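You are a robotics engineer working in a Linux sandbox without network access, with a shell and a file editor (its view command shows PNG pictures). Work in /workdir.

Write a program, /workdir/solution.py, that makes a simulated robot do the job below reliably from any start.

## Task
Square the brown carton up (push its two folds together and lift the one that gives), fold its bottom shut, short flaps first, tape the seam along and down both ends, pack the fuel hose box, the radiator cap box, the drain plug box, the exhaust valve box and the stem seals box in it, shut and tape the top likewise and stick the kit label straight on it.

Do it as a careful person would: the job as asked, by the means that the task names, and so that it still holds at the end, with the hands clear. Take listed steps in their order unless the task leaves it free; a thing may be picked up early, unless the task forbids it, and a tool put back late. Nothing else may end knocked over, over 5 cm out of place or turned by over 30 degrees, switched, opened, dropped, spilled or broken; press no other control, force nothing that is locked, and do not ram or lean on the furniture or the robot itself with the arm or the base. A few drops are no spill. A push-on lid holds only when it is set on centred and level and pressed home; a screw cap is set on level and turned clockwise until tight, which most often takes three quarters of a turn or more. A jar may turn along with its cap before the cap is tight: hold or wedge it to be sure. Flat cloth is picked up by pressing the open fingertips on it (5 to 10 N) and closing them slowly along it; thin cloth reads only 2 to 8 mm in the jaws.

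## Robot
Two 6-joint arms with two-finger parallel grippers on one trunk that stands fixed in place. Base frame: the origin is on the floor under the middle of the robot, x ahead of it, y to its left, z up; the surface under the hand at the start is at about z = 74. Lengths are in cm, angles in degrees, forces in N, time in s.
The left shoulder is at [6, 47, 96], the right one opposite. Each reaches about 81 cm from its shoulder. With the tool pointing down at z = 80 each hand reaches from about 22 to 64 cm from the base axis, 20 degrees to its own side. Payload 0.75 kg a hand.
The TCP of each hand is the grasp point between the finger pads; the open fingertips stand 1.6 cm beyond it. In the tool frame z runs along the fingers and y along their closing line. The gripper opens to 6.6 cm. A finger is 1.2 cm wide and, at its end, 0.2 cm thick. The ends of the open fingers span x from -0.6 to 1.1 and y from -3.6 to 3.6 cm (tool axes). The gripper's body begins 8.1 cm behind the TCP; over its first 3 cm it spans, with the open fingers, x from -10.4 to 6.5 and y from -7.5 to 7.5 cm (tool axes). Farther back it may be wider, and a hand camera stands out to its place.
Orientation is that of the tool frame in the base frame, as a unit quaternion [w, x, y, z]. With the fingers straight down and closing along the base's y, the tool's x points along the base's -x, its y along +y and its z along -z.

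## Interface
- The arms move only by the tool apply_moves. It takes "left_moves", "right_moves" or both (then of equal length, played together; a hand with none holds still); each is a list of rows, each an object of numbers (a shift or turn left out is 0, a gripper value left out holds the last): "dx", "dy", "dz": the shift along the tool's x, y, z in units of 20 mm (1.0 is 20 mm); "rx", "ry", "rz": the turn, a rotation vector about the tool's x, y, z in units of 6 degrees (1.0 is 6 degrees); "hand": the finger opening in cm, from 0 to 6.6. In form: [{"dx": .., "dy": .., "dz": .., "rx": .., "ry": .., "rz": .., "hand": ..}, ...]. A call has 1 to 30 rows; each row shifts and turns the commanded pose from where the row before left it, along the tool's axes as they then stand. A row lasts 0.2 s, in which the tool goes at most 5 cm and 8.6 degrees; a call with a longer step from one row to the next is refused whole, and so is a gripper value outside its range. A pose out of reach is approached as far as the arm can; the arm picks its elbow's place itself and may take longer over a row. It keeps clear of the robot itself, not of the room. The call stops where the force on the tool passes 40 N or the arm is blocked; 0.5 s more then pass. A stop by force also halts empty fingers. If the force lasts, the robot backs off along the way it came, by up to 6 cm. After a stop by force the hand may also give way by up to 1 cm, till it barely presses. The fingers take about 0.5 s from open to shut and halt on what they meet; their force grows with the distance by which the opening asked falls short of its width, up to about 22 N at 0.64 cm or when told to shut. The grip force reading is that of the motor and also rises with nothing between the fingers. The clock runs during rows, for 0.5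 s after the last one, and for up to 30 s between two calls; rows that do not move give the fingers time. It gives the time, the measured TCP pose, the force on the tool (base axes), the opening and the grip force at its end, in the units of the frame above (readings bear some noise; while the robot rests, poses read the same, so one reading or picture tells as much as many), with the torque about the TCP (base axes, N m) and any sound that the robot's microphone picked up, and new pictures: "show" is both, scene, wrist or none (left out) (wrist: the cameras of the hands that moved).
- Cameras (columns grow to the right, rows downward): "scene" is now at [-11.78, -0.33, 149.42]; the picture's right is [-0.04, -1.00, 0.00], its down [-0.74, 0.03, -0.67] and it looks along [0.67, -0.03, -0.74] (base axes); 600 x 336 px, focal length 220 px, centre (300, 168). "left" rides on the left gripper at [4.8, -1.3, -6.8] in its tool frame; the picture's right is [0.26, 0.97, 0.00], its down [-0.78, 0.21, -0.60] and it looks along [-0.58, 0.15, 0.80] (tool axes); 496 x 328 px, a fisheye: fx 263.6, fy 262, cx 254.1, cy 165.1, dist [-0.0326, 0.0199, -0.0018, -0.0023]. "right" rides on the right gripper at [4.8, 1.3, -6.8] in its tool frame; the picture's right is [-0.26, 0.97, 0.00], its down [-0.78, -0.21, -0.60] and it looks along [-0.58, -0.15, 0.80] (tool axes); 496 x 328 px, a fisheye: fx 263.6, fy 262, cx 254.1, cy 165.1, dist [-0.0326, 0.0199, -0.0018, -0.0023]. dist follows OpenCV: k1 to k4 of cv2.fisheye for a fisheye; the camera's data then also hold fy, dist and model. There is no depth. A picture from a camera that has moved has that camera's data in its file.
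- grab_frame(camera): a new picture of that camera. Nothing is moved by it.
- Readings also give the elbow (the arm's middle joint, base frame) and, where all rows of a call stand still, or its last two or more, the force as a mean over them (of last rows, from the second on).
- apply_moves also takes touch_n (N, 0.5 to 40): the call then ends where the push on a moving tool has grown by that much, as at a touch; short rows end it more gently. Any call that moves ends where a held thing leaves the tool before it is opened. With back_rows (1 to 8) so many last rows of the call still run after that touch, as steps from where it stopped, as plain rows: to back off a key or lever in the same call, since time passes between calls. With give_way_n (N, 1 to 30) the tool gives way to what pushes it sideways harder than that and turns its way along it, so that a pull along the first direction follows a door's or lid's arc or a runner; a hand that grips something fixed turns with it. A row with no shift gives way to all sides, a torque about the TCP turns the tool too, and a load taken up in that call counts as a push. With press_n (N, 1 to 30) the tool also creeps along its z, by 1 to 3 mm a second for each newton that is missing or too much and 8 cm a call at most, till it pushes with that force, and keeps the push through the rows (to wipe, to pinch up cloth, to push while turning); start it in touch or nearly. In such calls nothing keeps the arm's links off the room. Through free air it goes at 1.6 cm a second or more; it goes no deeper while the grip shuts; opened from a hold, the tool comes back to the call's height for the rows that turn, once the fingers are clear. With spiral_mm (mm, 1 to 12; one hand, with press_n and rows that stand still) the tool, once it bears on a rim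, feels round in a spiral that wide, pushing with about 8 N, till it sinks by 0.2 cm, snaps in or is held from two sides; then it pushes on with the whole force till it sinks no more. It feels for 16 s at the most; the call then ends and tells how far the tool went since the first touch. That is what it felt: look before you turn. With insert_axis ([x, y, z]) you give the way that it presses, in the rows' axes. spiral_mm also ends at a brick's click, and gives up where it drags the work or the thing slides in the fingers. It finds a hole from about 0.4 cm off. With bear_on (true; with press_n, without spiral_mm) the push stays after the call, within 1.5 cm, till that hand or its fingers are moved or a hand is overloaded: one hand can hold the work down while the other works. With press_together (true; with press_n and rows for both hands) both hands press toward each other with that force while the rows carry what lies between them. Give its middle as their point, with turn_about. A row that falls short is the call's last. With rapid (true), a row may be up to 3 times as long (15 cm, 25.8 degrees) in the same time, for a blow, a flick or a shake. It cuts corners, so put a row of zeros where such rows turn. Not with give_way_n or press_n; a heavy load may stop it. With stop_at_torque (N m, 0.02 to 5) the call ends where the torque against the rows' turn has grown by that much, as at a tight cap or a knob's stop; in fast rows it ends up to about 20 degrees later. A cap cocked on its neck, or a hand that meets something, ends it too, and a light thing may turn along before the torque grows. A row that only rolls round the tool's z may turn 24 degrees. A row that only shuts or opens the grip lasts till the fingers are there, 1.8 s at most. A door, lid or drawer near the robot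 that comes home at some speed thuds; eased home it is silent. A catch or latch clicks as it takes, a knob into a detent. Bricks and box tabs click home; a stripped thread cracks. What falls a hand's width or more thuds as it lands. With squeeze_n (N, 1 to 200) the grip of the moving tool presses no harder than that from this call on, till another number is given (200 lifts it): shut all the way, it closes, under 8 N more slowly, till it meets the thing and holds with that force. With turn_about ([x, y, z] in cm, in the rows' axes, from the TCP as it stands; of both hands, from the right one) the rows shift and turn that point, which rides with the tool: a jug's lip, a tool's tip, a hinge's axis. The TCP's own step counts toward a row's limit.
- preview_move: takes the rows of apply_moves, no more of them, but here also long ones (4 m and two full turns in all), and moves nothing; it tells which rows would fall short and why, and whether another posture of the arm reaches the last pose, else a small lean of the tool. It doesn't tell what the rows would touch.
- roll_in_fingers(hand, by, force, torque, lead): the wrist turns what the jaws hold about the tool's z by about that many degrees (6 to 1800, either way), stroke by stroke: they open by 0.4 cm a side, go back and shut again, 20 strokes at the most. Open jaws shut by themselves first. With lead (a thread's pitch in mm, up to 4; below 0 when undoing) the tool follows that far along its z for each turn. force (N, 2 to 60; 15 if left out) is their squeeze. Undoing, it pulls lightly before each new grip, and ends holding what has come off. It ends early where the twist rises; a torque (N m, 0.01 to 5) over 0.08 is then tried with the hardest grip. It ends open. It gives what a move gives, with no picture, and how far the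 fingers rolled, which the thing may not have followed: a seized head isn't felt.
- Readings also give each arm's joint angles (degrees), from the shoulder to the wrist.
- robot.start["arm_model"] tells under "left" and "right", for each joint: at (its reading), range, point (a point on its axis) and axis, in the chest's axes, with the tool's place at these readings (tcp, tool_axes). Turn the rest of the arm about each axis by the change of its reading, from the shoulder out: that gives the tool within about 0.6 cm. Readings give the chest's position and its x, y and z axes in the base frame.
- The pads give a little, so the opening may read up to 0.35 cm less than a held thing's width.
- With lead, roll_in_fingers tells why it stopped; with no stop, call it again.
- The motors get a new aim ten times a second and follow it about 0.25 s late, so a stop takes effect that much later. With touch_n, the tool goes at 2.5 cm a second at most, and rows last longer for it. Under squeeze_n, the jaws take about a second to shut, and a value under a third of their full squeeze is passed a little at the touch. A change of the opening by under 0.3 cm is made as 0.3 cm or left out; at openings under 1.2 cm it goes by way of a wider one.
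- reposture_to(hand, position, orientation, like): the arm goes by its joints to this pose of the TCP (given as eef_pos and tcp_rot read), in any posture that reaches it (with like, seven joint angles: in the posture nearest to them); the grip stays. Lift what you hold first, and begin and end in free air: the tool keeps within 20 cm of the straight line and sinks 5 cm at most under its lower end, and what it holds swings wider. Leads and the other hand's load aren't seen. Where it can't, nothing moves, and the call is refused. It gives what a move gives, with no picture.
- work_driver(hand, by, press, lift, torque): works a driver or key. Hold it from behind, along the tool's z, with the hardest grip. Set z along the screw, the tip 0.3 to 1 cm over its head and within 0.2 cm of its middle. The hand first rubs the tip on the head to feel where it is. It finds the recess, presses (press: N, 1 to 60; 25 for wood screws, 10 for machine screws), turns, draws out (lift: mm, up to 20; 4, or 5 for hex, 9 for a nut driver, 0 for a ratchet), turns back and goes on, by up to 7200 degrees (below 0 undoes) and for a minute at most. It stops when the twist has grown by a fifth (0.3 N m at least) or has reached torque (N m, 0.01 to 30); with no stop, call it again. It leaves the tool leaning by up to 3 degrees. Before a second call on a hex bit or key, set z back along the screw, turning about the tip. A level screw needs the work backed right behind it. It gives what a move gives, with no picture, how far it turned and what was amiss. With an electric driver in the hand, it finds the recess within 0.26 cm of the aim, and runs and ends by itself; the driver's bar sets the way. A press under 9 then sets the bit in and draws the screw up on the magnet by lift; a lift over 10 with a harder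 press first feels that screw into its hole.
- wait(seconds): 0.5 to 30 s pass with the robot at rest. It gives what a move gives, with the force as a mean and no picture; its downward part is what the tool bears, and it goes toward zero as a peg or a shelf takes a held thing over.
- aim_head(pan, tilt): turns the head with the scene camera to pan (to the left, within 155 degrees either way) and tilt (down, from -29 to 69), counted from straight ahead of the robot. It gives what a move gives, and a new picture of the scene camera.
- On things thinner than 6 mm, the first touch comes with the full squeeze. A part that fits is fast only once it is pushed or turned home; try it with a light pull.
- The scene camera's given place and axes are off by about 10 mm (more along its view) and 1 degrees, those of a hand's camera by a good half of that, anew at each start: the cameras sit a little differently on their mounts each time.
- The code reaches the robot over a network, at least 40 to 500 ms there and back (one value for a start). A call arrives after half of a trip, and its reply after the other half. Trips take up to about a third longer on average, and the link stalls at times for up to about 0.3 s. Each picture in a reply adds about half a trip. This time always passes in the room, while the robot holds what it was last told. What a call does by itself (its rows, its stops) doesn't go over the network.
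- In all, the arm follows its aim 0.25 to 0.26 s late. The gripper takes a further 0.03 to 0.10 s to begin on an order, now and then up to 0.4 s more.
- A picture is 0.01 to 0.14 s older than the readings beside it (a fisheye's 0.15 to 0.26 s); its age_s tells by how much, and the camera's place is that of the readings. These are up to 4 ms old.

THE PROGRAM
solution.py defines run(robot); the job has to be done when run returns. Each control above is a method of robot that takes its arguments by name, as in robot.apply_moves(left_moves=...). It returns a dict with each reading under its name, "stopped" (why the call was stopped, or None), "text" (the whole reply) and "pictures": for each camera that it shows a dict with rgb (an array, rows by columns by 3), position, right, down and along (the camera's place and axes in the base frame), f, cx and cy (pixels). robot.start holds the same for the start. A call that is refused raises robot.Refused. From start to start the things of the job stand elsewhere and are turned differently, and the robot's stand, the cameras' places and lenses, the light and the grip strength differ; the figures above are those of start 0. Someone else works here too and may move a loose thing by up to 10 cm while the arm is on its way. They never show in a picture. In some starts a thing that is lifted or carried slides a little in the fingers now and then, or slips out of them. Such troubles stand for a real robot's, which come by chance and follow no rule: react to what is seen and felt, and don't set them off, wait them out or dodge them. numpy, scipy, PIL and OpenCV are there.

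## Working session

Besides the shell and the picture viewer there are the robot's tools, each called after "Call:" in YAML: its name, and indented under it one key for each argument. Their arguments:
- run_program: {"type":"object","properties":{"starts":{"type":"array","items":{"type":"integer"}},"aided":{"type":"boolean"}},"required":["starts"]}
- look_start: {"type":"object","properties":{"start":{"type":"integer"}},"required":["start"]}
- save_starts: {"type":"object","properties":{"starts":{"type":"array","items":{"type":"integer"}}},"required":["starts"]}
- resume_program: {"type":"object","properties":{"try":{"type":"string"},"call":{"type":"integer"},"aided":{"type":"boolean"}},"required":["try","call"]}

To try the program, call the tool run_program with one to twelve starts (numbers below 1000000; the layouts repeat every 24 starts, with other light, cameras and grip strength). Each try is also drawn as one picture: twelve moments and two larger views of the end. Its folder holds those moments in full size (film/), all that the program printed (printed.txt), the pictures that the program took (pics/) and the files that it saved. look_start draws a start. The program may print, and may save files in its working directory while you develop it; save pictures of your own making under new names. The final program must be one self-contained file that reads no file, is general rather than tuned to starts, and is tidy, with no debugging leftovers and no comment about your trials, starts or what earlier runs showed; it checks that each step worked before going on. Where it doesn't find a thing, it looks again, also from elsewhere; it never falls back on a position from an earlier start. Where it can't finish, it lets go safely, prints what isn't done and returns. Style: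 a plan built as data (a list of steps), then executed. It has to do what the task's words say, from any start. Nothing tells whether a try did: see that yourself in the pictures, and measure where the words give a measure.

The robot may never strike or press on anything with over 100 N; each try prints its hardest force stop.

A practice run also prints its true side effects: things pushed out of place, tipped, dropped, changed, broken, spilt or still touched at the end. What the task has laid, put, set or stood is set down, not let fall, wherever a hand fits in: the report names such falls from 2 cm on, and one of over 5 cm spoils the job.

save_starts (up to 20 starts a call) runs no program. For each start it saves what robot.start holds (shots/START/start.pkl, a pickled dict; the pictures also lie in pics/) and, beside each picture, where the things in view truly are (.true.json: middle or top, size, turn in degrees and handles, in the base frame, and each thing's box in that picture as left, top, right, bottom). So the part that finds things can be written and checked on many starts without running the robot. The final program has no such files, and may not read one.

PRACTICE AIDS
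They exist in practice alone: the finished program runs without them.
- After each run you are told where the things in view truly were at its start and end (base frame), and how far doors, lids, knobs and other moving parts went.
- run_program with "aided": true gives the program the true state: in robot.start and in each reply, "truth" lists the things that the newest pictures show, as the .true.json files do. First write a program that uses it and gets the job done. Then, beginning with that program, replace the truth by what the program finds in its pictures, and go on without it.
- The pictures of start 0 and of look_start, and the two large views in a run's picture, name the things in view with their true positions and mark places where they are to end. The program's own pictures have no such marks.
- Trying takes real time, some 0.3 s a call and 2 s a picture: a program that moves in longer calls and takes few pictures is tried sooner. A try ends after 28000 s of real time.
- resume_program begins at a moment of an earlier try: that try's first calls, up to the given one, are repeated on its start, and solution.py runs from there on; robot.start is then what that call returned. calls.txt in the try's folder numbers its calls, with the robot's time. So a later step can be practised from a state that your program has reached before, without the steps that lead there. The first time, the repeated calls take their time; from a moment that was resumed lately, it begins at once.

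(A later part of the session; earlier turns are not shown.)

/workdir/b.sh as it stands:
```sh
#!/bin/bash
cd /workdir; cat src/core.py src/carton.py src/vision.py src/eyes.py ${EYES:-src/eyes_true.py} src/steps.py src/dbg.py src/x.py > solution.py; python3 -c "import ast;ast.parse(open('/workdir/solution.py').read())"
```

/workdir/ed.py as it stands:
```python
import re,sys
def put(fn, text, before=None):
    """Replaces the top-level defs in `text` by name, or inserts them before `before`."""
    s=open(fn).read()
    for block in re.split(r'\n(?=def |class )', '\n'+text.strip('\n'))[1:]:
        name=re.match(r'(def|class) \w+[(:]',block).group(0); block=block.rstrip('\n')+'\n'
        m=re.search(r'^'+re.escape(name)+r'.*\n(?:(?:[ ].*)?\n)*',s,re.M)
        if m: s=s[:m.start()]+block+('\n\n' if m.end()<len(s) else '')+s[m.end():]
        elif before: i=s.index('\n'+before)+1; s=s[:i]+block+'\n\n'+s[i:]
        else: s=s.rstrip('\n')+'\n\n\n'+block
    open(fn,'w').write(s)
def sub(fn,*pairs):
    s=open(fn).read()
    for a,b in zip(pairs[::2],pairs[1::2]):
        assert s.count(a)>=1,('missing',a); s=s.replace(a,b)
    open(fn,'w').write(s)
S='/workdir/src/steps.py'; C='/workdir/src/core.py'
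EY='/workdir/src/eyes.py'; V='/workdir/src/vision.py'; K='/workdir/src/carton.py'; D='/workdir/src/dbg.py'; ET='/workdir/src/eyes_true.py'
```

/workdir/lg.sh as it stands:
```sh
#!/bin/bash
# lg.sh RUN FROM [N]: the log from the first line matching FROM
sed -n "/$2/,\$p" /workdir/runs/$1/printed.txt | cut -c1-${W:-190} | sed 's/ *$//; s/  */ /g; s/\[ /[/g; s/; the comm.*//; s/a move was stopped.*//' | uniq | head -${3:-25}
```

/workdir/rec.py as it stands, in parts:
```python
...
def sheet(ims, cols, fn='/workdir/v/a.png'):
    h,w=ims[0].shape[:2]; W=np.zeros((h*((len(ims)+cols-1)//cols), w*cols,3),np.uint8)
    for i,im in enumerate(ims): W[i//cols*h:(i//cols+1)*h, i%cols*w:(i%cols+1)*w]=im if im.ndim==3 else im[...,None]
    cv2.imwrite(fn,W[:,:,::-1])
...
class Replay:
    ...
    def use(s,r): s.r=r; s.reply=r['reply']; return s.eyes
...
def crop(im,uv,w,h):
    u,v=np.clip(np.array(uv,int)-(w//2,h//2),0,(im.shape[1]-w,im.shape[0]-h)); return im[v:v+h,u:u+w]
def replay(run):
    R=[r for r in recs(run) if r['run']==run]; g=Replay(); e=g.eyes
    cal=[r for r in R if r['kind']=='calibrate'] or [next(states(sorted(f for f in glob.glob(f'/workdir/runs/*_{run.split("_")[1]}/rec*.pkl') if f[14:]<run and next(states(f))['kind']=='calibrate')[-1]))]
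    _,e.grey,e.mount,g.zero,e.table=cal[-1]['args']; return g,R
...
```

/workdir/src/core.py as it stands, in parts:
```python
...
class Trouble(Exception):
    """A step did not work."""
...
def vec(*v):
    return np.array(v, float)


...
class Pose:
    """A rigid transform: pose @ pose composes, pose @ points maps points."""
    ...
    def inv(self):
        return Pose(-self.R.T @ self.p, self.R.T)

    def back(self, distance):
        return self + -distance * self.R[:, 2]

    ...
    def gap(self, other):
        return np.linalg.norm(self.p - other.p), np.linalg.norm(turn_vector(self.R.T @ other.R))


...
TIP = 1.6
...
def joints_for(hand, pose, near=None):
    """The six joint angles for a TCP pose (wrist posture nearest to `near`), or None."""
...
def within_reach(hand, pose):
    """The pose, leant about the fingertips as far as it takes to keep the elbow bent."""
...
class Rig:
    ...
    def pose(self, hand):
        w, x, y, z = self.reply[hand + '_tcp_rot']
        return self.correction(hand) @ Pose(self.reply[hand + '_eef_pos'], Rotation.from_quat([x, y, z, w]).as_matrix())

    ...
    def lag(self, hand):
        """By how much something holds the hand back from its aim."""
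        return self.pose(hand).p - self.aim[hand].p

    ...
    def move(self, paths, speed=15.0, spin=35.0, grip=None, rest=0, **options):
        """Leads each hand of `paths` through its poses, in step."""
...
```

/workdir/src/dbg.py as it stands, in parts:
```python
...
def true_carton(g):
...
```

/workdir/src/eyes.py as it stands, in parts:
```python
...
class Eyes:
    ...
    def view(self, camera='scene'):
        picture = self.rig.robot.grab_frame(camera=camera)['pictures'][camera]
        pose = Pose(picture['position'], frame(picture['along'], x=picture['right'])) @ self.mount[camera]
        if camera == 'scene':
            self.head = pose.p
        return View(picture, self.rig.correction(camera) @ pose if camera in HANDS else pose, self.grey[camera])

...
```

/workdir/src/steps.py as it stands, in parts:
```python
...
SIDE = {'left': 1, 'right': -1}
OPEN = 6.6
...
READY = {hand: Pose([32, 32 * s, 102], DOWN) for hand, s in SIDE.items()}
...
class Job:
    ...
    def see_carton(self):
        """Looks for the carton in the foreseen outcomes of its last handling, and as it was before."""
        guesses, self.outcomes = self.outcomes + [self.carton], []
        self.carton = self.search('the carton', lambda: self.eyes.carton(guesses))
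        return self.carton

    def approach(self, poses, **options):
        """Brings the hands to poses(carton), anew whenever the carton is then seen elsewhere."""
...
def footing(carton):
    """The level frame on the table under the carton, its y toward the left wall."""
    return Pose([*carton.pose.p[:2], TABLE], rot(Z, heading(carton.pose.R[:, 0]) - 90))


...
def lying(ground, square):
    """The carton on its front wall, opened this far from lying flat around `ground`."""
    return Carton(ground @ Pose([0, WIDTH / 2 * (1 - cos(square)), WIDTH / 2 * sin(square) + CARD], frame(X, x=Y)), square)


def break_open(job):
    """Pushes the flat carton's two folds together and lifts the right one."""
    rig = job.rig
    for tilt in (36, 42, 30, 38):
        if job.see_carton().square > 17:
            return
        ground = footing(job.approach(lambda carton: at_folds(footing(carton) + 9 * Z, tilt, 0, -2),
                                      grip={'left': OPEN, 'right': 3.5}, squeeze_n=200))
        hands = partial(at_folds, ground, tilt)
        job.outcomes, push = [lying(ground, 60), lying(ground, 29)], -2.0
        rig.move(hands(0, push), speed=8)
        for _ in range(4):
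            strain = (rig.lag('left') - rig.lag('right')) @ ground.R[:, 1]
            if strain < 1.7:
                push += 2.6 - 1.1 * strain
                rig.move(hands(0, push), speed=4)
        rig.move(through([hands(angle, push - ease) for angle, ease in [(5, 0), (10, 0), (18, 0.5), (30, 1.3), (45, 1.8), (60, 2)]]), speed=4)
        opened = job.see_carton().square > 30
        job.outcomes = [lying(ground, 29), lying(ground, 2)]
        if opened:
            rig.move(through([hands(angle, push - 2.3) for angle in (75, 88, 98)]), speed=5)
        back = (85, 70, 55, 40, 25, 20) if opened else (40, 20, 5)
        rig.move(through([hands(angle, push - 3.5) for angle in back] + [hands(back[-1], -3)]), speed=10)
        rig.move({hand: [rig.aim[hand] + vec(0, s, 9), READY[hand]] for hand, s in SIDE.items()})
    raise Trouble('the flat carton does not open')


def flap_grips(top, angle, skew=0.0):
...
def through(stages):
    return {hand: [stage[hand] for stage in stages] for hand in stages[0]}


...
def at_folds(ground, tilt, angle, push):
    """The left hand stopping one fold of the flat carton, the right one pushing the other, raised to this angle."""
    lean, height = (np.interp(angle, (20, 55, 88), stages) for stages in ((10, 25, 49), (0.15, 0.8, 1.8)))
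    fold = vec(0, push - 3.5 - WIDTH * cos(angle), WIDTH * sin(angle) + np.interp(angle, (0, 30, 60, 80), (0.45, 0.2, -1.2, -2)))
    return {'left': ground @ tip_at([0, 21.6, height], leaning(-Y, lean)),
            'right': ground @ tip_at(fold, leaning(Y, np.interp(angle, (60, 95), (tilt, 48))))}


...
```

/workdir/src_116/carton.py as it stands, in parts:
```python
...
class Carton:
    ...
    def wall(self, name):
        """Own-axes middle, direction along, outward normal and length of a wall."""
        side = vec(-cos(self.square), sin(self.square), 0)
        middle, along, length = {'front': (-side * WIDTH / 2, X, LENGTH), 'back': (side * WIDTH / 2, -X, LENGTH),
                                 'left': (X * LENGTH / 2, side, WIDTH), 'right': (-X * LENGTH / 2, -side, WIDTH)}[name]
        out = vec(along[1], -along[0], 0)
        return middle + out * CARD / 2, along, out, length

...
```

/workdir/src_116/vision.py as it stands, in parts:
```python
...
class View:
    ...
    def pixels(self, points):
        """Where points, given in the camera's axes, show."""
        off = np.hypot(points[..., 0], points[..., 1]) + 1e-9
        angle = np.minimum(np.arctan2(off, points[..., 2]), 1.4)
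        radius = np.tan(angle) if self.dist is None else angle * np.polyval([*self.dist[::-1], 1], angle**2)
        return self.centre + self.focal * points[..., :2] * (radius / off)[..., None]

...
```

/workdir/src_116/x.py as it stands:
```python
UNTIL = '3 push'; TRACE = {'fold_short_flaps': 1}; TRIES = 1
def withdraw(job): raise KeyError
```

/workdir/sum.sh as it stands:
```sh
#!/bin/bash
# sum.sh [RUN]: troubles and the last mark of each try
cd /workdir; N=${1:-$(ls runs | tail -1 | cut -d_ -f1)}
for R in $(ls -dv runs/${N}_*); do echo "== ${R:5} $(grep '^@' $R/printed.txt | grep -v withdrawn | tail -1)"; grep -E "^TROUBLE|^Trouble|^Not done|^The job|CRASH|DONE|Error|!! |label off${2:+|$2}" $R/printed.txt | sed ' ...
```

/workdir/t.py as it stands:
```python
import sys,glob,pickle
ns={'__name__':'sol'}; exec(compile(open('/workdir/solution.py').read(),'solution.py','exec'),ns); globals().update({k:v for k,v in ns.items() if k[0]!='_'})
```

Call:
run_program:
  starts: [15,16,19,8,0,1]
  aided: true

```text
start 15: the program ran to its end; ended at 1665 s after 845 calls; force stops 1, the hardest at 40 N; side effects: none; picture: runs/123_start15/film.png
truly, at the start (base frame, cm): brown carton middle [31.9, -1.6, 74.2], turned -90.0 degrees; fuel hose box middle [52.4, -8.0, 76.0], turned -119.0 degrees; brown carton inside top [27.4, -1.6, 82.8], turned -90.0 degrees; radiator cap box middle [38.8, 27.2, 76.0], turned -124.0 degrees; drain plug box middle [26.9, 20.0, 75.3], turned -76.0 degrees; exhaust valve box middle [62.4, 16.9, 75.4], turned -177.0 degrees; stem seals box middle [31.9, 42.4, 75.1], turned -74.0 degrees; kit label middle [42.2, -41.7, 81.5], turned -87.0 degrees; brown carton front bottom flap middle [22.5, -1.7, 74.2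], turned to 0.0 degrees (shut 90.0, open 0.0); brown carton left wall middle [31.9, 1.9, 74.9], turned to 2.0 degrees (shut 90.0, open 0.0); brown carton left bottom flap middle [22.9, 1.8, 74.9], turned to 0.0 degrees (shut 90.0, open 0.0); brown carton back wall middle [32.0, -18.6, 75.2], turned to 178.0 degrees (shut 90.0, open 0.0); brown carton back bottom flap middle [22.6, -18.7, 75.2], turned to 0.0 degrees (shut 90.0, open 0.0); brown carton front top flap middle [41.3, -1.6, 74.2], turned to 0.0 degrees (shut 90.0, open 0.0); brown carton left top flap middle [40.9, 2.0, 74.9], turned to 0.0 degrees (shut 90.0, open 0.0); brown carton back top flap middle [41.4, -18.5, 75.2], turned to 0.0 degrees (shut 90.0, open 0.0)
truly, at the end (base frame, cm): brown carton middle [41.1, -2.6, 79.2], turned -41.0 degrees; fuel hose box middle [33.7, -9.4, 76.5], turned 49.0 degrees; brown carton inside top [35.4, -9.2, 74.8], turned -41.0 degrees; radiator cap box middle [29.0, -5.3, 79.3], turned -131.0 degrees; drain plug box middle [29.3, -5.3, 76.0], turned 49.0 degrees; exhaust valve box middle [37.1, -12.2, 76.0], turned -130.0 degrees; stem seals box middle [34.1, -9.8, 79.6], turned 49.0 degrees; kit label middle [32.2, -12.2, 84.5], turned -128.0 degrees; brown carton back top flap middle [32.8, -12.6, 84.3], turned to 90.1 degrees (shut 90.0, open 0.0); brown carton right top flap middle [41.5, -14.4, 83.9], turned to 90.0 degrees (shut 90.0, open 0.0); brown carton back wall middle [30.0, -15.9, 79.2], turned to 90.8 degrees (shut 90.0, open 0.0); label feeder middle [44.8, -41.5, 77.7], turned -87.0 degrees; red tape gun middle [29.6, -51.2, 76.9], turned 90.0 degrees; brown carton right wall middle [44.8, -17.2, 79.2], turned to 89.2 degrees (shut 90.0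, open 0.0); brown carton front top flap middle [38.3, -5.8, 84.3], turned to 90.2 degrees (shut 90.0, open 0.0); brown carton left top flap middle [29.6, -4.1, 83.9], turned to 89.9 degrees (shut 90.0, open 0.0)
truly, parts that move: brown carton front bottom flap turns from 90 (shut) to 0 (open) degrees: 0 at the start, -2.9 to 90.7 on the way, 90 at the end; brown carton left wall turns from 90 (shut) to 0 (open) degrees: 2 at the start, 2 to 115.3 on the way, 89.2 at the end; brown carton left bottom flap turns from 90 (shut) to 0 (open) degrees: 0 at the start, -11.7 to 165.4 on the way, 89.7 at the end; brown carton back wall turns from 90 (shut) to 0 (open) degrees: 178 at the start, 64.7 to 178 on the way, 90.8 at the end; brown carton back bottom flap turns from 90 (shut) to 0 (open) degrees: 0 at the start, -5.8 to 90.7 on the way, 90 at the end; brown carton front top flap turns from 90 (shut) to 0 (open) degrees: 0 at the start, -54.3 to 90.3 on the way, 90.2 at the end; brown carton left top flap turns from 90 (shut) to 0 (open) degrees: 0 at the start, -65 to 95.6 on the way, 89.9 at the end; brown carton back top flap turns from 90 (shut) to 0 (open) degrees: 0 at the start, -60.7 to 90.3 on the way, 90.1 at the end

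start 16: the program ran to its end; ended at 392 s after 182 calls; force stops 0; side effects: none; picture: runs/123_start16/film.png
truly, at the start (base frame, cm): brown carton middle [46.1, 12.9, 74.2], turned -82.0 degrees; fuel hose box middle [61.7, 32.5, 76.0], turned -132.0 degrees; brown carton inside top [41.7, 12.3, 82.8], turned -82.0 degrees; radiator cap box middle [50.1, 36.3, 76.0], turned 50.0 degrees; drain plug box middle [35.1, 42.2, 75.3], turned 53.0 degrees; exhaust valve box middle [66.1, 18.0, 75.4], turned 93.0 degrees; stem seals box middle [60.7, 49.8, 75.1], turned -5.0 degrees; kit label middle [46.5, -22.8, 81.5], turned -85.0 degrees; brown carton back bottom flap middle [39.1, -5.2, 75.2], turned to 0.0 degrees (shut 90.0, open 0.0); brown carton front bottom flap middle [36.8, 11.7, 74.2], turned to 0.0 degrees (shut 90.0, open 0.0); brown carton left bottom flap middle [36.7, 15.2, 74.9], turned to 0.0 degrees (shut 90.0, open 0.0); brown carton back wall middle [48.4, -3.9, 75.2], turned to 178.0 degrees (shut 90.0, open 0.0); brown carton left wall middle [45.6, 16.4, 74.9], turned to 2.0 degrees (shut 90.0, open 0.0); label feeder middle [49.1, -22.6, 77.7], turned -85.0 degrees; brown carton back top flap middle [57.7, -2.6, 75.2], turned to 0.0 degrees (shut 90.0, open 0.0); brown carton front top flap middle [55.4, 14.2, 74.2], turned to 0.0 degrees (shut 90.0, open 0.0)
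truly, at the end (base frame, cm): fuel hose box middle [37.8, 70.3, 76.0], turned 180.0 degrees; brown carton inside top [42.1, 37.9, 82.9], turned -94.0 degrees; radiator cap box middle [51.3, 70.7, 76.0], turned 91.0 degrees; drain plug box middle [35.9, 60.3, 75.3], turned 1.0 degrees; exhaust valve box middle [47.4, 56.7, 75.4], turned 91.0 degrees; stem seals box middle [61.0, 51.1, 75.1], turned -6.0 degrees; kit label middle [46.5, -22.8, 81.5], turned -85.0 degrees; brown carton back bottom flap middle [36.2, 22.5, 81.0], turned to 0.0 degrees (shut 90.0, open 0.0); red tape gun middle [34.6, -36.6, 76.9], turned 91.0 degrees; brown carton left bottom flap middle [37.8, 42.4, 77.8], turned to 0.0 degrees (shut 90.0, open 0.0); brown carton back wall middle [45.5, 21.9, 81.0], turned to 157.6 degrees (shut 90.0, open 0.0); brown carton right bottom flap middle [36.3, 18.3, 77.4], turned to -0.0 degrees (shut 90.0, open 0.0); brown carton front bottom flap middle [37.2, 38.2, 74.2], turned to -0.0 degrees (shut 90.0, open 0.0); brown carton left wall middle [46.8, 41.8, 77.8], turned to 22.4 degrees (shut 90.0, open 0.0); label feeder middle [49.1, -22.6, 77.7], turned -85.0 degrees; brown carton right wall middle [45.3, 17.7, 77.4], turned to 22.4 degrees (shut 90.0, open 0.0)
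truly, parts that move: brown carton back bottom flap turns from 90 (shut) to 0 (open) degrees: 0 at the start, 0 to 0 on the way, 0 at the end; brown carton front bottom flap turns from 90 (shut) to 0 (open) degrees: 0 at the start, 0 to 0 on the way, -0 at the end; brown carton left bottom flap turns from 90 (shut) to 0 (open) degrees: 0 at the start, 0 to 0 on the way, 0 at the end; brown carton back wall turns from 90 (shut) to 0 (open) degrees: 178 at the start, 116.9 to 178 on the way, 157.6 at the end; brown carton left wall turns from 90 (shut) to 0 (open) degrees: 2 at the start, 2 to 63.1 on the way, 22.4 at the end; brown carton back top flap turns from 90 (shut) to 0 (open) degrees: 0 at the start, 0 to 0.1 on the way, 0.1 at the end; brown carton front top flap turns from 90 (shut) to 0 (open) degrees: 0 at the start, 0 to 0.7 on the way, 0.6 at the end; brown carton left top flap turns from 90 (shut) to 0 (open) degrees: 0 at the start, 0 to 0.1 on the way, 0.1 at the end

start 19: the program ran to its end; ended at 1144 s after 561 calls; force stops 0; side effects: none; picture: runs/123_start19/film.png
truly, at the start (base frame, cm): brown carton middle [38.5, 8.5, 74.2], turned -90.0 degrees; fuel hose box middle [59.1, 12.4, 76.0], turned -95.0 degrees; brown carton inside top [34.0, 8.5, 82.8], turned -90.0 degrees; radiator cap box middle [26.0, 41.9, 76.0], turned 32.0 degrees; drain plug box middle [25.0, 30.6, 75.3], turned 110.0 degrees; exhaust valve box middle [56.1, 35.8, 75.4], turned 62.0 degrees; stem seals box middle [45.3, 49.1, 75.1], turned -178.0 degrees; kit label middle [53.5, -40.5, 81.5], turned -90.0 degrees; red tape gun middle [30.0, -39.7, 76.9], turned 90.0 degrees; label feeder middle [56.1, -40.5, 77.7], turned -90.0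 degrees; brown carton left top flap middle [47.5, 12.0, 74.9], turned to 0.0 degrees (shut 90.0, open 0.0); brown carton left wall middle [38.5, 12.0, 74.9], turned to 2.0 degrees (shut 90.0, open 0.0); brown carton left bottom flap middle [29.5, 12.0, 74.9], turned to 0.0 degrees (shut 90.0, open 0.0); brown carton front top flap middle [47.9, 8.5, 74.2], turned to 0.0 degrees (shut 90.0, open 0.0); brown carton front bottom flap middle [29.1, 8.5, 74.2], turned to 0.0 degrees (shut 90.0, open 0.0)
truly, at the end (base frame, cm): brown carton middle [41.0, -0.8, 79.2], turned -39.0 degrees; fuel hose box middle [34.0, -7.9, 76.5], turned -128.0 degrees; brown carton inside top [35.6, -7.5, 74.8], turned -39.0 degrees; radiator cap box middle [28.9, -4.2, 79.3], turned 51.0 degrees; drain plug box middle [29.0, -4.2, 76.0], turned -129.0 degrees; exhaust valve box middle [37.3, -10.6, 76.0], turned 52.0 degrees; stem seals box middle [34.4, -8.1, 79.6], turned -129.0 degrees; kit label middle [32.4, -10.5, 84.5], turned -128.0 degrees; red tape gun middle [29.3, -39.6, 76.9], turned 90.0 degrees; brown carton back top flap middle [33.1, -11.1, 84.3], turned to 89.9 degrees (shut 90.0, open 0.0); brown carton right top flap middle [41.8, -12.7, 83.3], turned to 98.0 degrees (shut 90.0, open 0.0); brown carton back wall middle [30.4, -14.5, 79.2], turned to 91.4 degrees (shut 90.0, open 0.0); brown carton right wall middle [45.2, -15.3, 79.2], turned to 88.6 degrees (shut 90.0, open 0.0); brown carton front top flap middle [38.3, -4.1, 84.3], turned to 90.2 degrees (shut 90.0, open 0.0); brown carton left top flap middle [29.7, -2.6, 83.9], turned to 89.9 degrees (shut 90.0, open 0.0); brown carton back bottom flap middle [33.1, -11.1, 74.2], turned to 90.0 degrees (shut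 90.0, open 0.0)
truly, parts that move: brown carton left top flap turns from 90 (shut) to 0 (open) degrees: 0 at the start, -64.8 to 95.4 on the way, 89.9 at the end; brown carton left wall turns from 90 (shut) to 0 (open) degrees: 2 at the start, 2 to 109.6 on the way, 88.6 at the end; brown carton left bottom flap turns from 90 (shut) to 0 (open) degrees: 0 at the start, -10.6 to 167.1 on the way, 89.7 at the end; brown carton front top flap turns from 90 (shut) to 0 (open) degrees: 0 at the start, -56.7 to 90.3 on the way, 90.2 at the end; brown carton front bottom flap turns from 90 (shut) to 0 (open) degrees: 0 at the start, -1.5 to 90.6 on the way, 90 at the end; brown carton right bottom flap turns from 90 (shut) to 0 (open) degrees: -0 at the start, -10.2 to 165.7 on the way, 89.7 at the end; brown carton right wall turns from 90 (shut) to 0 (open) degrees: 2 at the start, 2 to 109.6 on the way, 88.6 at the end; brown carton back bottom flap turns from 90 (shut) to 0 (open) degrees: 0 at the start, -5.9 to 90.5 on the way, 90 at the end

start 8: the program ran to its end; ended at 1183 s after 607 calls; force stops 0; side effects: none; picture: runs/123_start8/film.png
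truly, at the start (base frame, cm): fuel hose box middle [54.7, 47.5, 76.0], turned -164.0 degrees; brown carton inside top [43.4, 1.0, 82.8], turned -89.0 degrees; radiator cap box middle [38.3, 34.2, 76.0], turned 63.0 degrees; drain plug box middle [39.3, 20.2, 75.3], turned -126.0 degrees; exhaust valve box middle [64.4, 30.7, 75.4], turned 114.0 degrees; stem seals box middle [68.0, 14.7, 75.1], turned -94.0 degrees; kit label middle [59.8, -43.7, 81.5], turned -95.0 degrees; brown carton back bottom flap middle [38.8, -16.0, 75.2], turned to 0.0 degrees (shut 90.0, open 0.0); brown carton front bottom flap middle [38.5, 0.9, 74.2], turned to 0.0 degrees (shut 90.0, open 0.0); brown carton left bottom flap middle [38.8, 4.5, 74.9], turned to 0.0 degrees (shut 90.0, open 0.0); brown carton back wall middle [48.2, -15.9, 75.2], turned to 178.0 degrees (shut 90.0, open 0.0); brown carton left wall middle [47.8, 4.6, 74.9], turned to 2.0 degrees (shut 90.0, open 0.0); brown carton left top flap middle [56.8, 4.8, 74.9], turned to 0.0 degrees (shut 90.0, open 0.0); brown carton back top flap middle [57.6, -15.7, 75.2], turned to 0.0 degrees (shut 90.0, open 0.0); brown carton front top flap middle [57.3, 1.3, 74.2], turned to 0.0 degrees (shut 90.0, open 0.0)
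truly, at the end (base frame, cm): brown carton middle [40.8, -2.2, 79.2], turned -38.0 degrees; fuel hose box middle [33.7, -9.2, 76.5], turned -128.0 degrees; brown carton inside top [35.4, -9.0, 74.8], turned -38.0 degrees; radiator cap box middle [28.8, -5.5, 79.3], turned 52.0 degrees; drain plug box middle [28.8, -5.7, 76.0], turned -128.0 degrees; exhaust valve box middle [37.5, -11.7, 76.0], turned -127.0 degrees; stem seals box middle [34.5, -9.4, 79.6], turned 51.0 degrees; kit label middle [32.2, -12.3, 84.5], turned -126.0 degrees; brown carton back top flap middle [33.0, -12.6, 84.3], turned to 90.2 degrees (shut 90.0, open 0.0); brown carton right top flap middle [41.7, -14.1, 83.4], turned to 96.6 degrees (shut 90.0, open 0.0); brown carton back wall middle [30.3, -16.0, 79.2], turned to 91.4 degrees (shut 90.0, open 0.0); brown carton right wall middle [45.1, -16.7, 79.2], turned to 88.6 degrees (shut 90.0, open 0.0); red tape gun middle [43.3, -49.0, 76.9], turned 94.0 degrees; brown carton front top flap middle [38.1, -5.6, 84.3], turned to 90.2 degrees (shut 90.0, open 0.0); brown carton left top flap middle [29.4, -4.1, 83.9], turned to 89.9 degrees (shut 90.0, open 0.0); brown carton back bottom flap middle [33.0, -12.6, 74.2], turned to 90.0 degrees (shut 90.0, open 0.0)
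truly, parts that move: brown carton back bottom flap turns from 90 (shut) to 0 (open) degrees: 0 at the start, -5.4 to 90.4 on the way, 90 at the end; brown carton front bottom flap turns from 90 (shut) to 0 (open) degrees: 0 at the start, -1.5 to 90.5 on the way, 90 at the end; brown carton left bottom flap turns from 90 (shut) to 0 (open) degrees: 0 at the start, -10.9 to 164.2 on the way, 89.7 at the end; brown carton back wall turns from 90 (shut) to 0 (open) degrees: 178 at the start, 69.3 to 178 on the way, 91.4 at the end; brown carton left wall turns from 90 (shut) to 0 (open) degrees: 2 at the start, 2 to 110.7 on the way, 88.6 at the end; brown carton left top flap turns from 90 (shut) to 0 (open) degrees: 0 at the start, -64 to 95.2 on the way, 89.9 at the end; brown carton back top flap turns from 90 (shut) to 0 (open) degrees: 0 at the start, -60.2 to 90.5 on the way, 90.2 at the end; brown carton front top flap turns from 90 (shut) to 0 (open) degrees: 0 at the start, -59.6 to 90.3 on the way, 90.2 at the end

start 0: the program ran to its end; ended at 1138 s after 586 calls; force stops 0; side effects: none; picture: runs/123_start0/film.png
truly, at the start (base frame, cm): brown carton middle [28.2, 3.3, 74.2], turned -86.0 degrees; fuel hose box middle [32.9, 42.8, 76.0], turned -5.0 degrees; brown carton inside top [23.7, 3.0, 82.8], turned -86.0 degrees; radiator cap box middle [38.2, 30.0, 76.0], turned -171.0 degrees; drain plug box middle [27.4, 25.6, 75.3], turned -78.0 degrees; exhaust valve box middle [51.4, -2.0, 75.4], turned -96.0 degrees; stem seals box middle [52.0, 32.1, 75.1], turned -68.0 degrees; kit label middle [43.5, -40.1, 81.5], turned -114.0 degrees; brown carton back top flap middle [38.6, -13.1, 75.2], turned to 0.0 degrees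 (shut 90.0, open 0.0); brown carton back wall middle [29.2, -13.6, 75.2], turned to 178.0 degrees (shut 90.0, open 0.0); brown carton front top flap middle [37.5, 3.9, 74.2], turned to 0.0 degrees (shut 90.0, open 0.0); brown carton left top flap middle [36.9, 7.4, 74.9], turned to 0.0 degrees (shut 90.0, open 0.0); brown carton left wall middle [28.0, 6.8, 74.9], turned to 2.0 degrees (shut 90.0, open 0.0); brown carton back bottom flap middle [19.9, -14.2, 75.2], turned to 0.0 degrees (shut 90.0, open 0.0); brown carton front bottom flap middle [18.8, 2.7, 74.2], turned to 0.0 degrees (shut 90.0, open 0.0); brown carton left bottom flap middle [19.0, 6.3, 74.9], turned to 0.0 degrees (shut 90.0, open 0.0)
truly, at the end (base frame, cm): brown carton middle [40.6, -2.3, 79.2], turned -42.0 degrees; fuel hose box middle [32.9, -9.4, 76.5], turned 49.0 degrees; brown carton inside top [34.8, -8.7, 74.8], turned -42.0 degrees; radiator cap box middle [28.6, -5.1, 79.3], turned -133.0 degrees; drain plug box middle [28.4, -5.1, 76.0], turned -133.0 degrees; exhaust valve box middle [36.6, -11.8, 76.0], turned -132.0 degrees; stem seals box middle [33.7, -9.6, 79.6], turned -132.0 degrees; kit label middle [31.6, -12.0, 84.5], turned -133.0 degrees; brown carton back top flap middle [32.2, -12.3, 84.3], turned to 89.9 degrees (shut 90.0, open 0.0); red tape gun middle [27.8, -43.8, 76.9], turned 97.0 degrees; brown carton right top flap middle [40.7, -14.3, 83.4], turned to 96.3 degrees (shut 90.0, open 0.0); brown carton back wall middle [29.3, -15.5, 79.2], turned to 91.9 degrees (shut 90.0, open 0.0); label feeder middle [46.0, -41.2, 77.7], turned -114.0 degrees; brown carton right wall middle [44.0, -17.1, 79.2], turned to 88.1 degrees (shut 90.0, open 0.0); brown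 carton front top flap middle [37.7, -5.5, 84.3], turned to 90.2 degrees (shut 90.0, open 0.0); brown carton left top flap middle [29.2, -3.5, 83.9], turned to 90.0 degrees (shut 90.0, open 0.0)
truly, parts that move: brown carton back top flap turns from 90 (shut) to 0 (open) degrees: 0 at the start, -61.3 to 90.5 on the way, 89.9 at the end; brown carton back wall turns from 90 (shut) to 0 (open) degrees: 178 at the start, 65.6 to 178 on the way, 91.9 at the end; brown carton front top flap turns from 90 (shut) to 0 (open) degrees: 0 at the start, -57.1 to 90.3 on the way, 90.2 at the end; brown carton left top flap turns from 90 (shut) to 0 (open) degrees: 0 at the start, -64.9 to 95.6 on the way, 90 at the end; brown carton left wall turns from 90 (shut) to 0 (open) degrees: 2 at the start, 2 to 114.4 on the way, 88.1 at the end; brown carton back bottom flap turns from 90 (shut) to 0 (open) degrees: 0 at the start, -4.8 to 90.3 on the way, 90 at the end; brown carton front bottom flap turns from 90 (shut) to 0 (open) degrees: 0 at the start, -2.9 to 90.3 on the way, 90 at the end; brown carton left bottom flap turns from 90 (shut) to 0 (open) degrees: 0 at the start, -10.5 to 160.7 on the way, 89.7 at the end

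start 1: the program ran to its end; ended at 1309 s after 632 calls; force stops 0; side effects: none; picture: runs/123_start1/film.png
truly, at the start (base frame, cm): fuel hose box middle [43.6, 32.1, 76.0], turned -37.0 degrees; brown carton inside top [41.0, -3.5, 82.8], turned -104.0 degrees; radiator cap box middle [38.1, 45.1, 76.0], turned 112.0 degrees; drain plug box middle [34.7, 22.9, 75.3], turned 1.0 degrees; exhaust valve box middle [52.3, 15.8, 75.4], turned 106.0 degrees; stem seals box middle [31.3, 31.8, 75.1], turned 11.0 degrees; kit label middle [55.9, -44.1, 81.5], turned -66.0 degrees; brown carton back wall middle [41.4, -21.1, 75.2], turned to 178.0 degrees (shut 90.0, open 0.0); brown carton back bottom flap middle [32.2, -18.8, 75.2], turned to 0.0 degrees (shut 90.0, open 0.0); brown carton front bottom flap middle [36.3, -2.3, 74.2], turned to 0.0 degrees (shut 90.0, open 0.0); brown carton back top flap middle [50.5, -23.3, 75.2], turned to 0.0 degrees (shut 90.0, open 0.0); brown carton left wall middle [46.2, -1.1, 74.9], turned to 2.0 degrees (shut 90.0, open 0.0); brown carton left bottom flap middle [37.5, 1.0, 74.9], turned to 0.0 degrees (shut 90.0, open 0.0); brown carton front top flap middle [54.5, -6.8, 74.2], turned to 0.0 degrees (shut 90.0, open 0.0); brown carton left top flap middle [54.9, -3.3, 74.9], turned to 0.0 degrees (shut 90.0, open 0.0); red tape gun middle [37.1, -47.2, 76.9], turned 70.0 degrees
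truly, at the end (base frame, cm): brown carton middle [40.7, -1.9, 79.2], turned -42.0 degrees; fuel hose box middle [33.5, -8.4, 76.5], turned 48.0 degrees; brown carton inside top [34.9, -8.3, 74.8], turned -42.0 degrees; radiator cap box middle [28.4, -4.2, 79.3], turned -132.0 degrees; drain plug box middle [28.9, -4.3, 76.0], turned 49.0 degrees; exhaust valve box middle [36.7, -11.3, 76.0], turned -130.0 degrees; stem seals box middle [33.4, -9.1, 79.6], turned 48.0 degrees; kit label middle [31.6, -11.6, 84.5], turned -131.0 degrees; brown carton back top flap middle [32.4, -12.0, 84.3], turned to 90.1 degrees (shut 90.0, open 0.0); brown carton right top flap middle [40.9, -13.9, 83.9], turned to 90.0 degrees (shut 90.0, open 0.0); brown carton back wall middle [29.6, -15.2, 79.2], turned to 92.1 degrees (shut 90.0, open 0.0); red tape gun middle [36.6, -47.4, 76.9], turned 71.0 degrees; brown carton right wall middle [44.2, -16.7, 79.2], turned to 87.9 degrees (shut 90.0, open 0.0); brown carton front top flap middle [37.8, -5.1, 84.3], turned to 90.2 degrees (shut 90.0, open 0.0); brown carton right bottom flap middle [40.9, -13.9, 74.5], turned to 89.7 degrees (shut 90.0, open 0.0); brown carton left top flap middle [29.4, -3.2, 83.9], turned to 89.9 degrees (shut 90.0, open 0.0)
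truly, parts that move: brown carton back wall turns from 90 (shut) to 0 (open) degrees: 178 at the start, 59.3 to 178 on the way, 92.1 at the end; brown carton back bottom flap turns from 90 (shut) to 0 (open) degrees: 0 at the start, -4.7 to 90.4 on the way, 90 at the end; brown carton front bottom flap turns from 90 (shut) to 0 (open) degrees: 0 at the start, -2.1 to 90.5 on the way, 90 at the end; brown carton back top flap turns from 90 (shut) to 0 (open) degrees: 0 at the start, -62.6 to 90.3 on the way, 90.1 at the end; brown carton left wall turns from 90 (shut) to 0 (open) degrees: 2 at the start, 2 to 120.7 on the way, 87.9 at the end; brown carton left bottom flap turns from 90 (shut) to 0 (open) degrees: 0 at the start, -10.6 to 167.5 on the way, 89.7 at the end; brown carton front top flap turns from 90 (shut) to 0 (open) degrees: 0 at the start, -56.8 to 90.3 on the way, 90.2 at the end; brown carton left top flap turns from 90 (shut) to 0 (open) degrees: 0 at the start, -68.6 to 100.7 on the way, 89.9 at the end
```

```bash
cd /workdir; L=14 ./sum.sh; ./lg.sh 123_start16 "2 slide_flat" 12; sed -n 112,140p runs/123_start16/calls.txt | cut -c1-120
```

```text
== 123_start0 @586 t1136 12 press_label
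 !! stop at call 72 row 3 (left hand): the held thing left the tool
TROUBLE make_room:1124 take_box:1047 the held thing slipped out
label off [ 0.5 -0.2 0.2] -1 0.81
label off [ 0.6 -0.8 0.2] -1 0.94
label off [ 0.6 -0.7 0.2] -1 0.94
DONE
== 123_start1 @632 t1307 12 press_label
 !! stop at call 60 row 6 (left hand): the held thing left the tool
TROUBLE make_room:1125 set_box_down:1058 the held thing slipped out
TROUBLE tape_far_end:1465 sight_gun:1392 the tape gun has slid in the hand
label off [0.1 0.3 0.4] 0 0.78
label off [ 0.2 -0.3 0.2] 0 0.96
label off [ 0.2 -0.3 0.2] 0 0.96
DONE
== 123_start8 @607 t1182 12 press_label
label off [-0.5 0. 0.4] -2 0.74
label off [-0.2 -0.1 0.3] 2 0.74
label off [-0.2 -0.8 0.2] 1 0.99
label off [-0.1 -0.8 0.2] 2 0.99
DONE
== 123_start15 @845 t1663 12 press_label
 !! stop at call 106 row 9 (left hand): the held thing left the tool
TROUBLE make_room:1125 set_box_down:1058 the held thing slipped out
 !! stop at call 127 row 3 (left hand): the held thing left the tool
TROUBLE make_room:1124 take_box:1047 the held thing slipped out
 !! stop at call 158 row 3 (right hand): F 40
TROUBLE slide_flat:1140 
TROUBLE tape_along_seam:1475 stroke:1982 stroke:1450 the tape does not stick
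TROUBLE check_tape:1528 tape is lacking on the near end
label off [0.8 0.5 0.5] -2 0.74
label off [0.1 0.1 0.4] 2 0.75
label off [ 0.2 -0.3 0.2] 2 0.99
label off [ 0.2 -0.4 0.2] 2 0.99
DONE
== 123_start16 @128 t264 2 slide_flat
TROUBLE break_open:1169 the right hand cannot reach [46. 18. 90.] None
TROUBLE slide_flat:1138 press:332 in_step:196 swing:159 the right hand cannot reach [46. 15. 77.]
TROUBLE slide_flat:1138 press:332 in_step:196 swing:159 the right hand cannot reach [46. 15. 77.]
== 123_start19 @561 t1143 12 press_label
label off [0.5 0.2 0.3] -3 0.79
label off [-0.2 0.1 0.4] 1 0.84
label off [-0.2 -0.4 0.2] 0 0.95
label off [-0.2 -0.4 0.2] 0 0.95
DONE
@128 t264 2 slide_flat
 T: p [46.1 19.7 74.7] yaw 89 tilt 90 sq 2 B[] T[]
 T: p [46.1 25.1 81.9] yaw 89 tilt 90 sq 59 B[] T[] EYE [1.1 -0. -0.4 1.9 -2. -0.1 0. 0. 0. ] 160.89
 T: p [46.2 21.3 76.6] yaw 89 tilt 90 sq 16 B[] T[]
 T: p [46.1 27.4 84.7] yaw 89 tilt 90 sq 50 B[] T[] EYE [3.4 0.3 -3.1 13.2 8.4 0. 0. 0. -0.1] -37.97
TROUBLE break_open:1169 the right hand cannot reach [46. 18. 90.] None
 T: p [46. 29.8 77.6] yaw 86 tilt 90 sq 22 B[] T[]
@158 t341 withdrawn
 T: p [46. 29.8 77.6] yaw 86 tilt 90 sq 22 B[] T[]
 lean ('right', 28) approach:957
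 T: p [46. 29.8 77.6] yaw 86 tilt 90 sq 22 B[] T[]
TROUBLE slide_flat:1138 press:332 in_step:196 swing:159 the right hand cannot reach [46. 15. 77.]
112 233.1 s apply_moves
113 236.5 s apply_moves
114 237.7 s apply_moves
115 238.5 s apply_moves
116 239.3 s apply_moves
117 240.5 s apply_moves
118 246.9 s apply_moves
119 247.0 s grab_frame
120 249.7 s apply_moves
121 249.8 s grab_frame
122 253.8 s apply_moves
123 253.9 s grab_frame
124 257.9 s apply_moves
125 258.7 s apply_moves
126 262.1 s apply_moves
127 264.1 s apply_moves
128 264.2 s grab_frame
129 265.3 s grab_frame
130 267.1 s apply_moves
131 267.2 s grab_frame
132 269.4 s apply_moves
133 270.8 s apply_moves
134 272.0 s apply_moves
135 277.0 s apply_moves
136 277.1 s grab_frame
137 281.0 s apply_moves
138 285.0 s apply_moves
139 289.4 s apply_moves
140 289.4 s grab_frame
```

```bash
cd /workdir && cat at.py; ./at.py 123_start16:137:s 123_start16:140:s; python3 - <<'EOF'
from t import *
for y in (8,14,20):
  g=Pose([46,y,74])
  for a,e in [(0,0),(18,.5),(30,1.3),(45,1.8),(60,2),(75,2.3),(88,2.3),(98,2.3)]:
    P=at_folds(g,36,a,2-e)['right']; Q=within_reach('right',P); print(y,a,P.back(-TIP).p,round(P.gap(Q)[1]),Q.R[:,2].round(2)*10,Q.R[:,1].round(2)*10,joints_for('right',Q))
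EOF
```

```text
#!/usr/bin/env python3
# at.py RUN:CALL:cam[:step] ...: the recorded picture of that camera at or before a call (step -1: the one before, 1: the next)
from rec import *
ims=[]
for a in sys.argv[1:]:
    run,call,cam,*st=a.split(':'); cam={'s':'scene','l':'left','r':'right'}[cam]
    R=[r for r in recs(run) if cam in r['pics'] and r['run']==run]; i=max(i for i,r in enumerate(R) if r['n']<=int(call))+int(st[0] if st else 0); r=R[i]; im=r['pics'][cam]['rgb']
    im=cv2.resize(im[40:260,140:460] if cam=='scene' else im[::-1,::-1],(400,275),interpolation=cv2.INTER_CUBIC); cv2.putText(im,f'{run[4:]} {r["n"]} {r["kind"]}',(3,12),0,.4,(255,255,0)); ims.append(im)
sheet(ims,min(3,len(ims)))
8 0 [ 46.  -10.5  74.5] 0 [ 0.   5.9 -8.1] [-10.   0.   0.] [  30.8   44.7   90.3   54.6   38.3 -101.4]
8 18 [ 46.  -10.2  79.6] 0 [ 0.   5.9 -8.1] [-10.   0.   0.] [ 31.1  38.5  90.3  48.8  42.  -93.6]
8 30 [46.  -9.5 82.7] 0 [ 0.   5.9 -8.1] [-10.   0.   0.] [ 31.8  35.4  88.7  45.2  44.7 -88.2]
8 45 [46.  -7.3 85.5] 0 [ 0.   5.9 -8.1] [-10.   0.   0.] [ 34.   34.5  84.   41.4  47.5 -80.9]
8 60 [46.  -4.  87.5] 0 [ 0.   5.9 -8.1] [-10.   0.   0.] [ 37.2  36.3  76.6  37.7  50.1 -73.2]
8 75 [46.  -0.2 88.6] 0 [ 0.   6.6 -7.5] [-10.   0.   0.] [ 39.2  39.1  71.6  42.5  49.  -73.7]
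8 88 [46.   3.6 89. ] 0 [ 0.   7.1 -7. ] [-10.   0.   0.] [ 41.3  43.2  65.6  46.5  47.7 -73.8]
8 98 [46.   6.6 88.8] 0 [ 0.   7.4 -6.7] [-10.   0.   0.] [ 43.2  47.4  59.3  47.6  47.2 -72.2]
14 0 [46.  -4.5 74.5] 0 [ 0.   5.9 -8.1] [-10.   0.   0.] [ 36.7  49.5  79.8  49.5  38.3 -89.9]
14 18 [46.  -4.2 79.6] 0 [ 0.   5.9 -8.1] [-10.   0.   0.] [ 37.   43.8  79.7  44.3  42.2 -82.9]
14 30 [46.  -3.5 82.7] 0 [ 0.   5.9 -8.1] [-10.   0.   0.] [ 37.6  41.1  77.8  41.1  45.2 -78. ]
14 45 [46.  -1.3 85.5] 0 [ 0.   5.9 -8.1] [-10.   0.   0.] [ 39.5  41.1  71.8  37.1  48.7 -71. ]
14 60 [46.   2.  87.5] 0 [ 0.   5.9 -8.1] [-10.   0.   0.] [ 42.2  44.3  61.9  33.1  52.8 -63.2]
14 75 [46.   5.8 88.6] 0 [ 0.   6.6 -7.5] [-10.   0.   0.] [ 44.   48.2  54.6  36.8  52.2 -62.6]
14 88 [46.   9.6 89. ] 0 [ 0.   7.1 -7. ] [-10.   0.   0.] [ 45.8  54.1  44.9  39.2  52.  -60.8]
14 98 [46.  12.6 88.8] 1 [ 0.1  7.5 -6.6] [-10.    0.1  -0.1] [ 47.5  59.9  35.5  39.4  51.5 -58. ]
20 0 [46.   1.5 74.5] 0 [ 0.   5.9 -8.1] [-10.   0.   0.] [ 41.8  56.1  65.8  42.4  40.5 -76.9]
20 18 [46.   1.8 79.6] 0 [ 0.   5.9 -8.1] [-10.   0.   0.] [ 42.1  50.9  65.5  38.4  44.6 -71.3]
20 30 [46.   2.5 82.7] 0 [ 0.   5.9 -8.1] [-10.   0.   0.] [ 42.6  48.8  63.   35.6  48.  -67. ]
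20 45 [46.   4.7 85.5] 0 [ 0.   5.9 -8.1] [-10.   0.   0.] [ 44.3  50.2  54.6  31.8  52.9 -60.2]
20 60 [46.   8.  87.5] 0 [ 0.   5.9 -8.1] [-10.   0.   0.] [ 46.6  56.7  38.2  27.7  60.4 -51.9]
20 75 [46.  11.8 88.6] 4 [ 0.5  6.9 -7.2] [-10.    0.3  -0.4] [ 48.4  58.7  35.9  32.2  52.7 -52.8]
20 88 [46.  15.6 89. ] 10 [ 1.2  7.9 -6. ] [-9.9  0.9 -0.8] [ 50.7  60.9  35.6  37.7  41.2 -55.5]
20 98 [46.  18.6 88.8] 16 [ 2.   8.4 -5. ] [-9.8  1.6 -1.2] [ 53.   64.3  33.4  41.7  31.6 -57.5]
```

View /workdir/v/a.png

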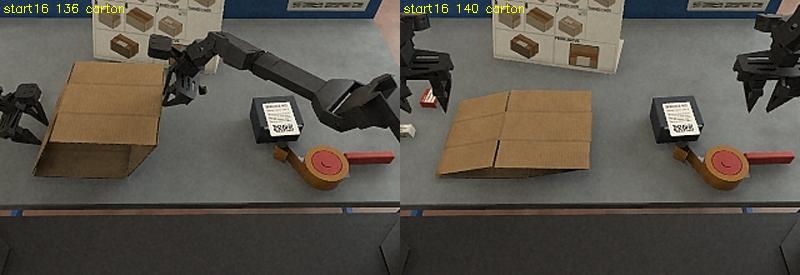

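```bash
cd /workdir && python3 - <<'EOF'
from rec import *
for run in ['123_start16','123_start19','119_start23']:
    g,R=replay(run)
    r=[r for r in R if r['who']=='break_open' and r['kind']=='carton'][2]; e=g.use(r); c=true_carton(r['truth'])
    fold=c.pose@(c.wall('right')[0]-c.wall('right')[1]*8.5)
    print(run,r['n'],'tip',g.pose('right').back(-TIP).p,'fold',fold,'ltip',g.pose('left').back(-TIP).p,r['reply']['right_force'],g.zero['right'])
    if run=='123_start16':
        v=e.view(); im=r['pics']['scene']['rgb']; uv=v.pixels(v.pose.inv()@np.array([g.pose('right')@vec(0,s*1.75,TIP) for s in (-1,1)])); 
        im=cv2.resize(im,None,fx=6,fy=6,interpolation=cv2.INTER_CUBIC)
        for p in uv: cv2.circle(im,tuple(((p+.5)*6).astype(int)),3,(0,255,0),-1)
        sheet([crop(im,uv[0]*6,600,400)],1)
EOF
```

```text
123_start16 136 tip [47.   7.8 88.4] fold [45.8  8.4 88.5] ltip [47.2 41.7 75. ] [-5.6, -12.5, 3.4] [-0.5  0.3 -0.  -0.4  0.2 -1.4]
123_start19 102 tip [45.7 -7.7 88.4] fold [45.5 -7.8 88.4] ltip [46.2 26.4 74.9] [-5.2, -10.6, 6.7] [ 0.3 -0.1  0.1 -0.1 -0.2 -5.2]
119_start23 135 tip [46.2  1.8 88.6] fold [46.7  2.2 88.8] ltip [46.4 35.6 74.7] [-6.3, -7.3, -1.3] [ 0.3  0.1  0.3 -1.4  0.5 -0.1]
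```

View /workdir/v/a.png

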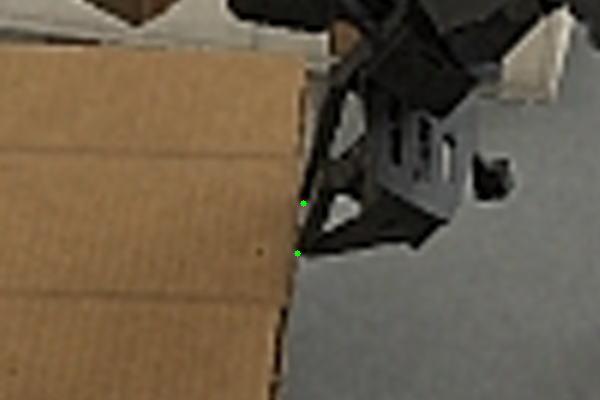

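```bash
cd /workdir && python3 - <<'EOF'
from ed import *
put(S, '''
def break_open(job):
    """Pushes the flat carton's two folds together and lifts the right one."""
    rig = job.rig
    for tilt in (36, 42, 30, 38):
        first = job.see_carton().square - 2
        if first > 17:
            return
        ground = footing(job.approach(lambda carton: at_folds(footing(carton) + 9 * Z, tilt, 0, -2),
                                      grip={'left': OPEN, 'right': 3.5}, squeeze_n=200))
        hands = partial(at_folds, ground, tilt)
        job.outcomes, push = [lying(ground, 60), lying(ground, 29)], -2.0
        rig.move(hands(first, push), speed=8)
        for _ in range(4 if first < 5 else 1):
            strain = (rig.lag('left') - rig.lag('right')) @ ground.R[:, 1]
            if strain < 1.7:
                push += 2.6 - 1.1 * strain
        rig.move(through([hands(max(angle, first), push - ease) for angle, ease in OPENING]), speed=4)
        opened = job.see_carton().square > 30
        job.outcomes = [lying(ground, square) for square in (29, 15, 2)]
        if opened:
            rig.move(through([hands(angle, push - 2.3) for angle in (75, 88, 98)]), speed=5)
        back = (85, 70, 55, 40, 25, 20) if opened else (40, 20, 5)
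        rig.move(through([hands(angle, push - 3.5) for angle in back] + [hands(back[-1], -3)]), speed=10)
        rig.move({hand: [rig.aim[hand] + vec(0, s, 9), READY[hand]] for hand, s in SIDE.items()})
    raise Trouble('the flat carton does not open')
''')
sub(S, "np.interp(angle, (0, 30, 60, 80), (0.45, 0.2, -1.2, -2))", "np.interp(angle, (0, 30, 45, 60, 80), (0.45, 0.2, -1, -3, -3.8))",
 "def break_open(job):", "OPENING = [(5, 0), (10, 0), (18, 0.5), (30, 1.3), (45, 1.8), (60, 2)]\n\n\ndef break_open(job):")
open('src/x.py','w').write("UNTIL = '3 turn'\nTRACE = {}\n")
EOF
./b.sh && ./dry.py 123 | tail
```

```text
dry ok 123_start0 206
dry ok 123_start1 181
dry ok 23_start15 208
DRY FAIL 23_start16 2 break_open the right hand cannot reach [46. 18. 88.] None ['break_open:1172 rig.move(through([hands(angle, push - 2.3) for angle in (75, 88, 98)])']
dry ok 23_start19 177
dry ok 123_start8 207
```

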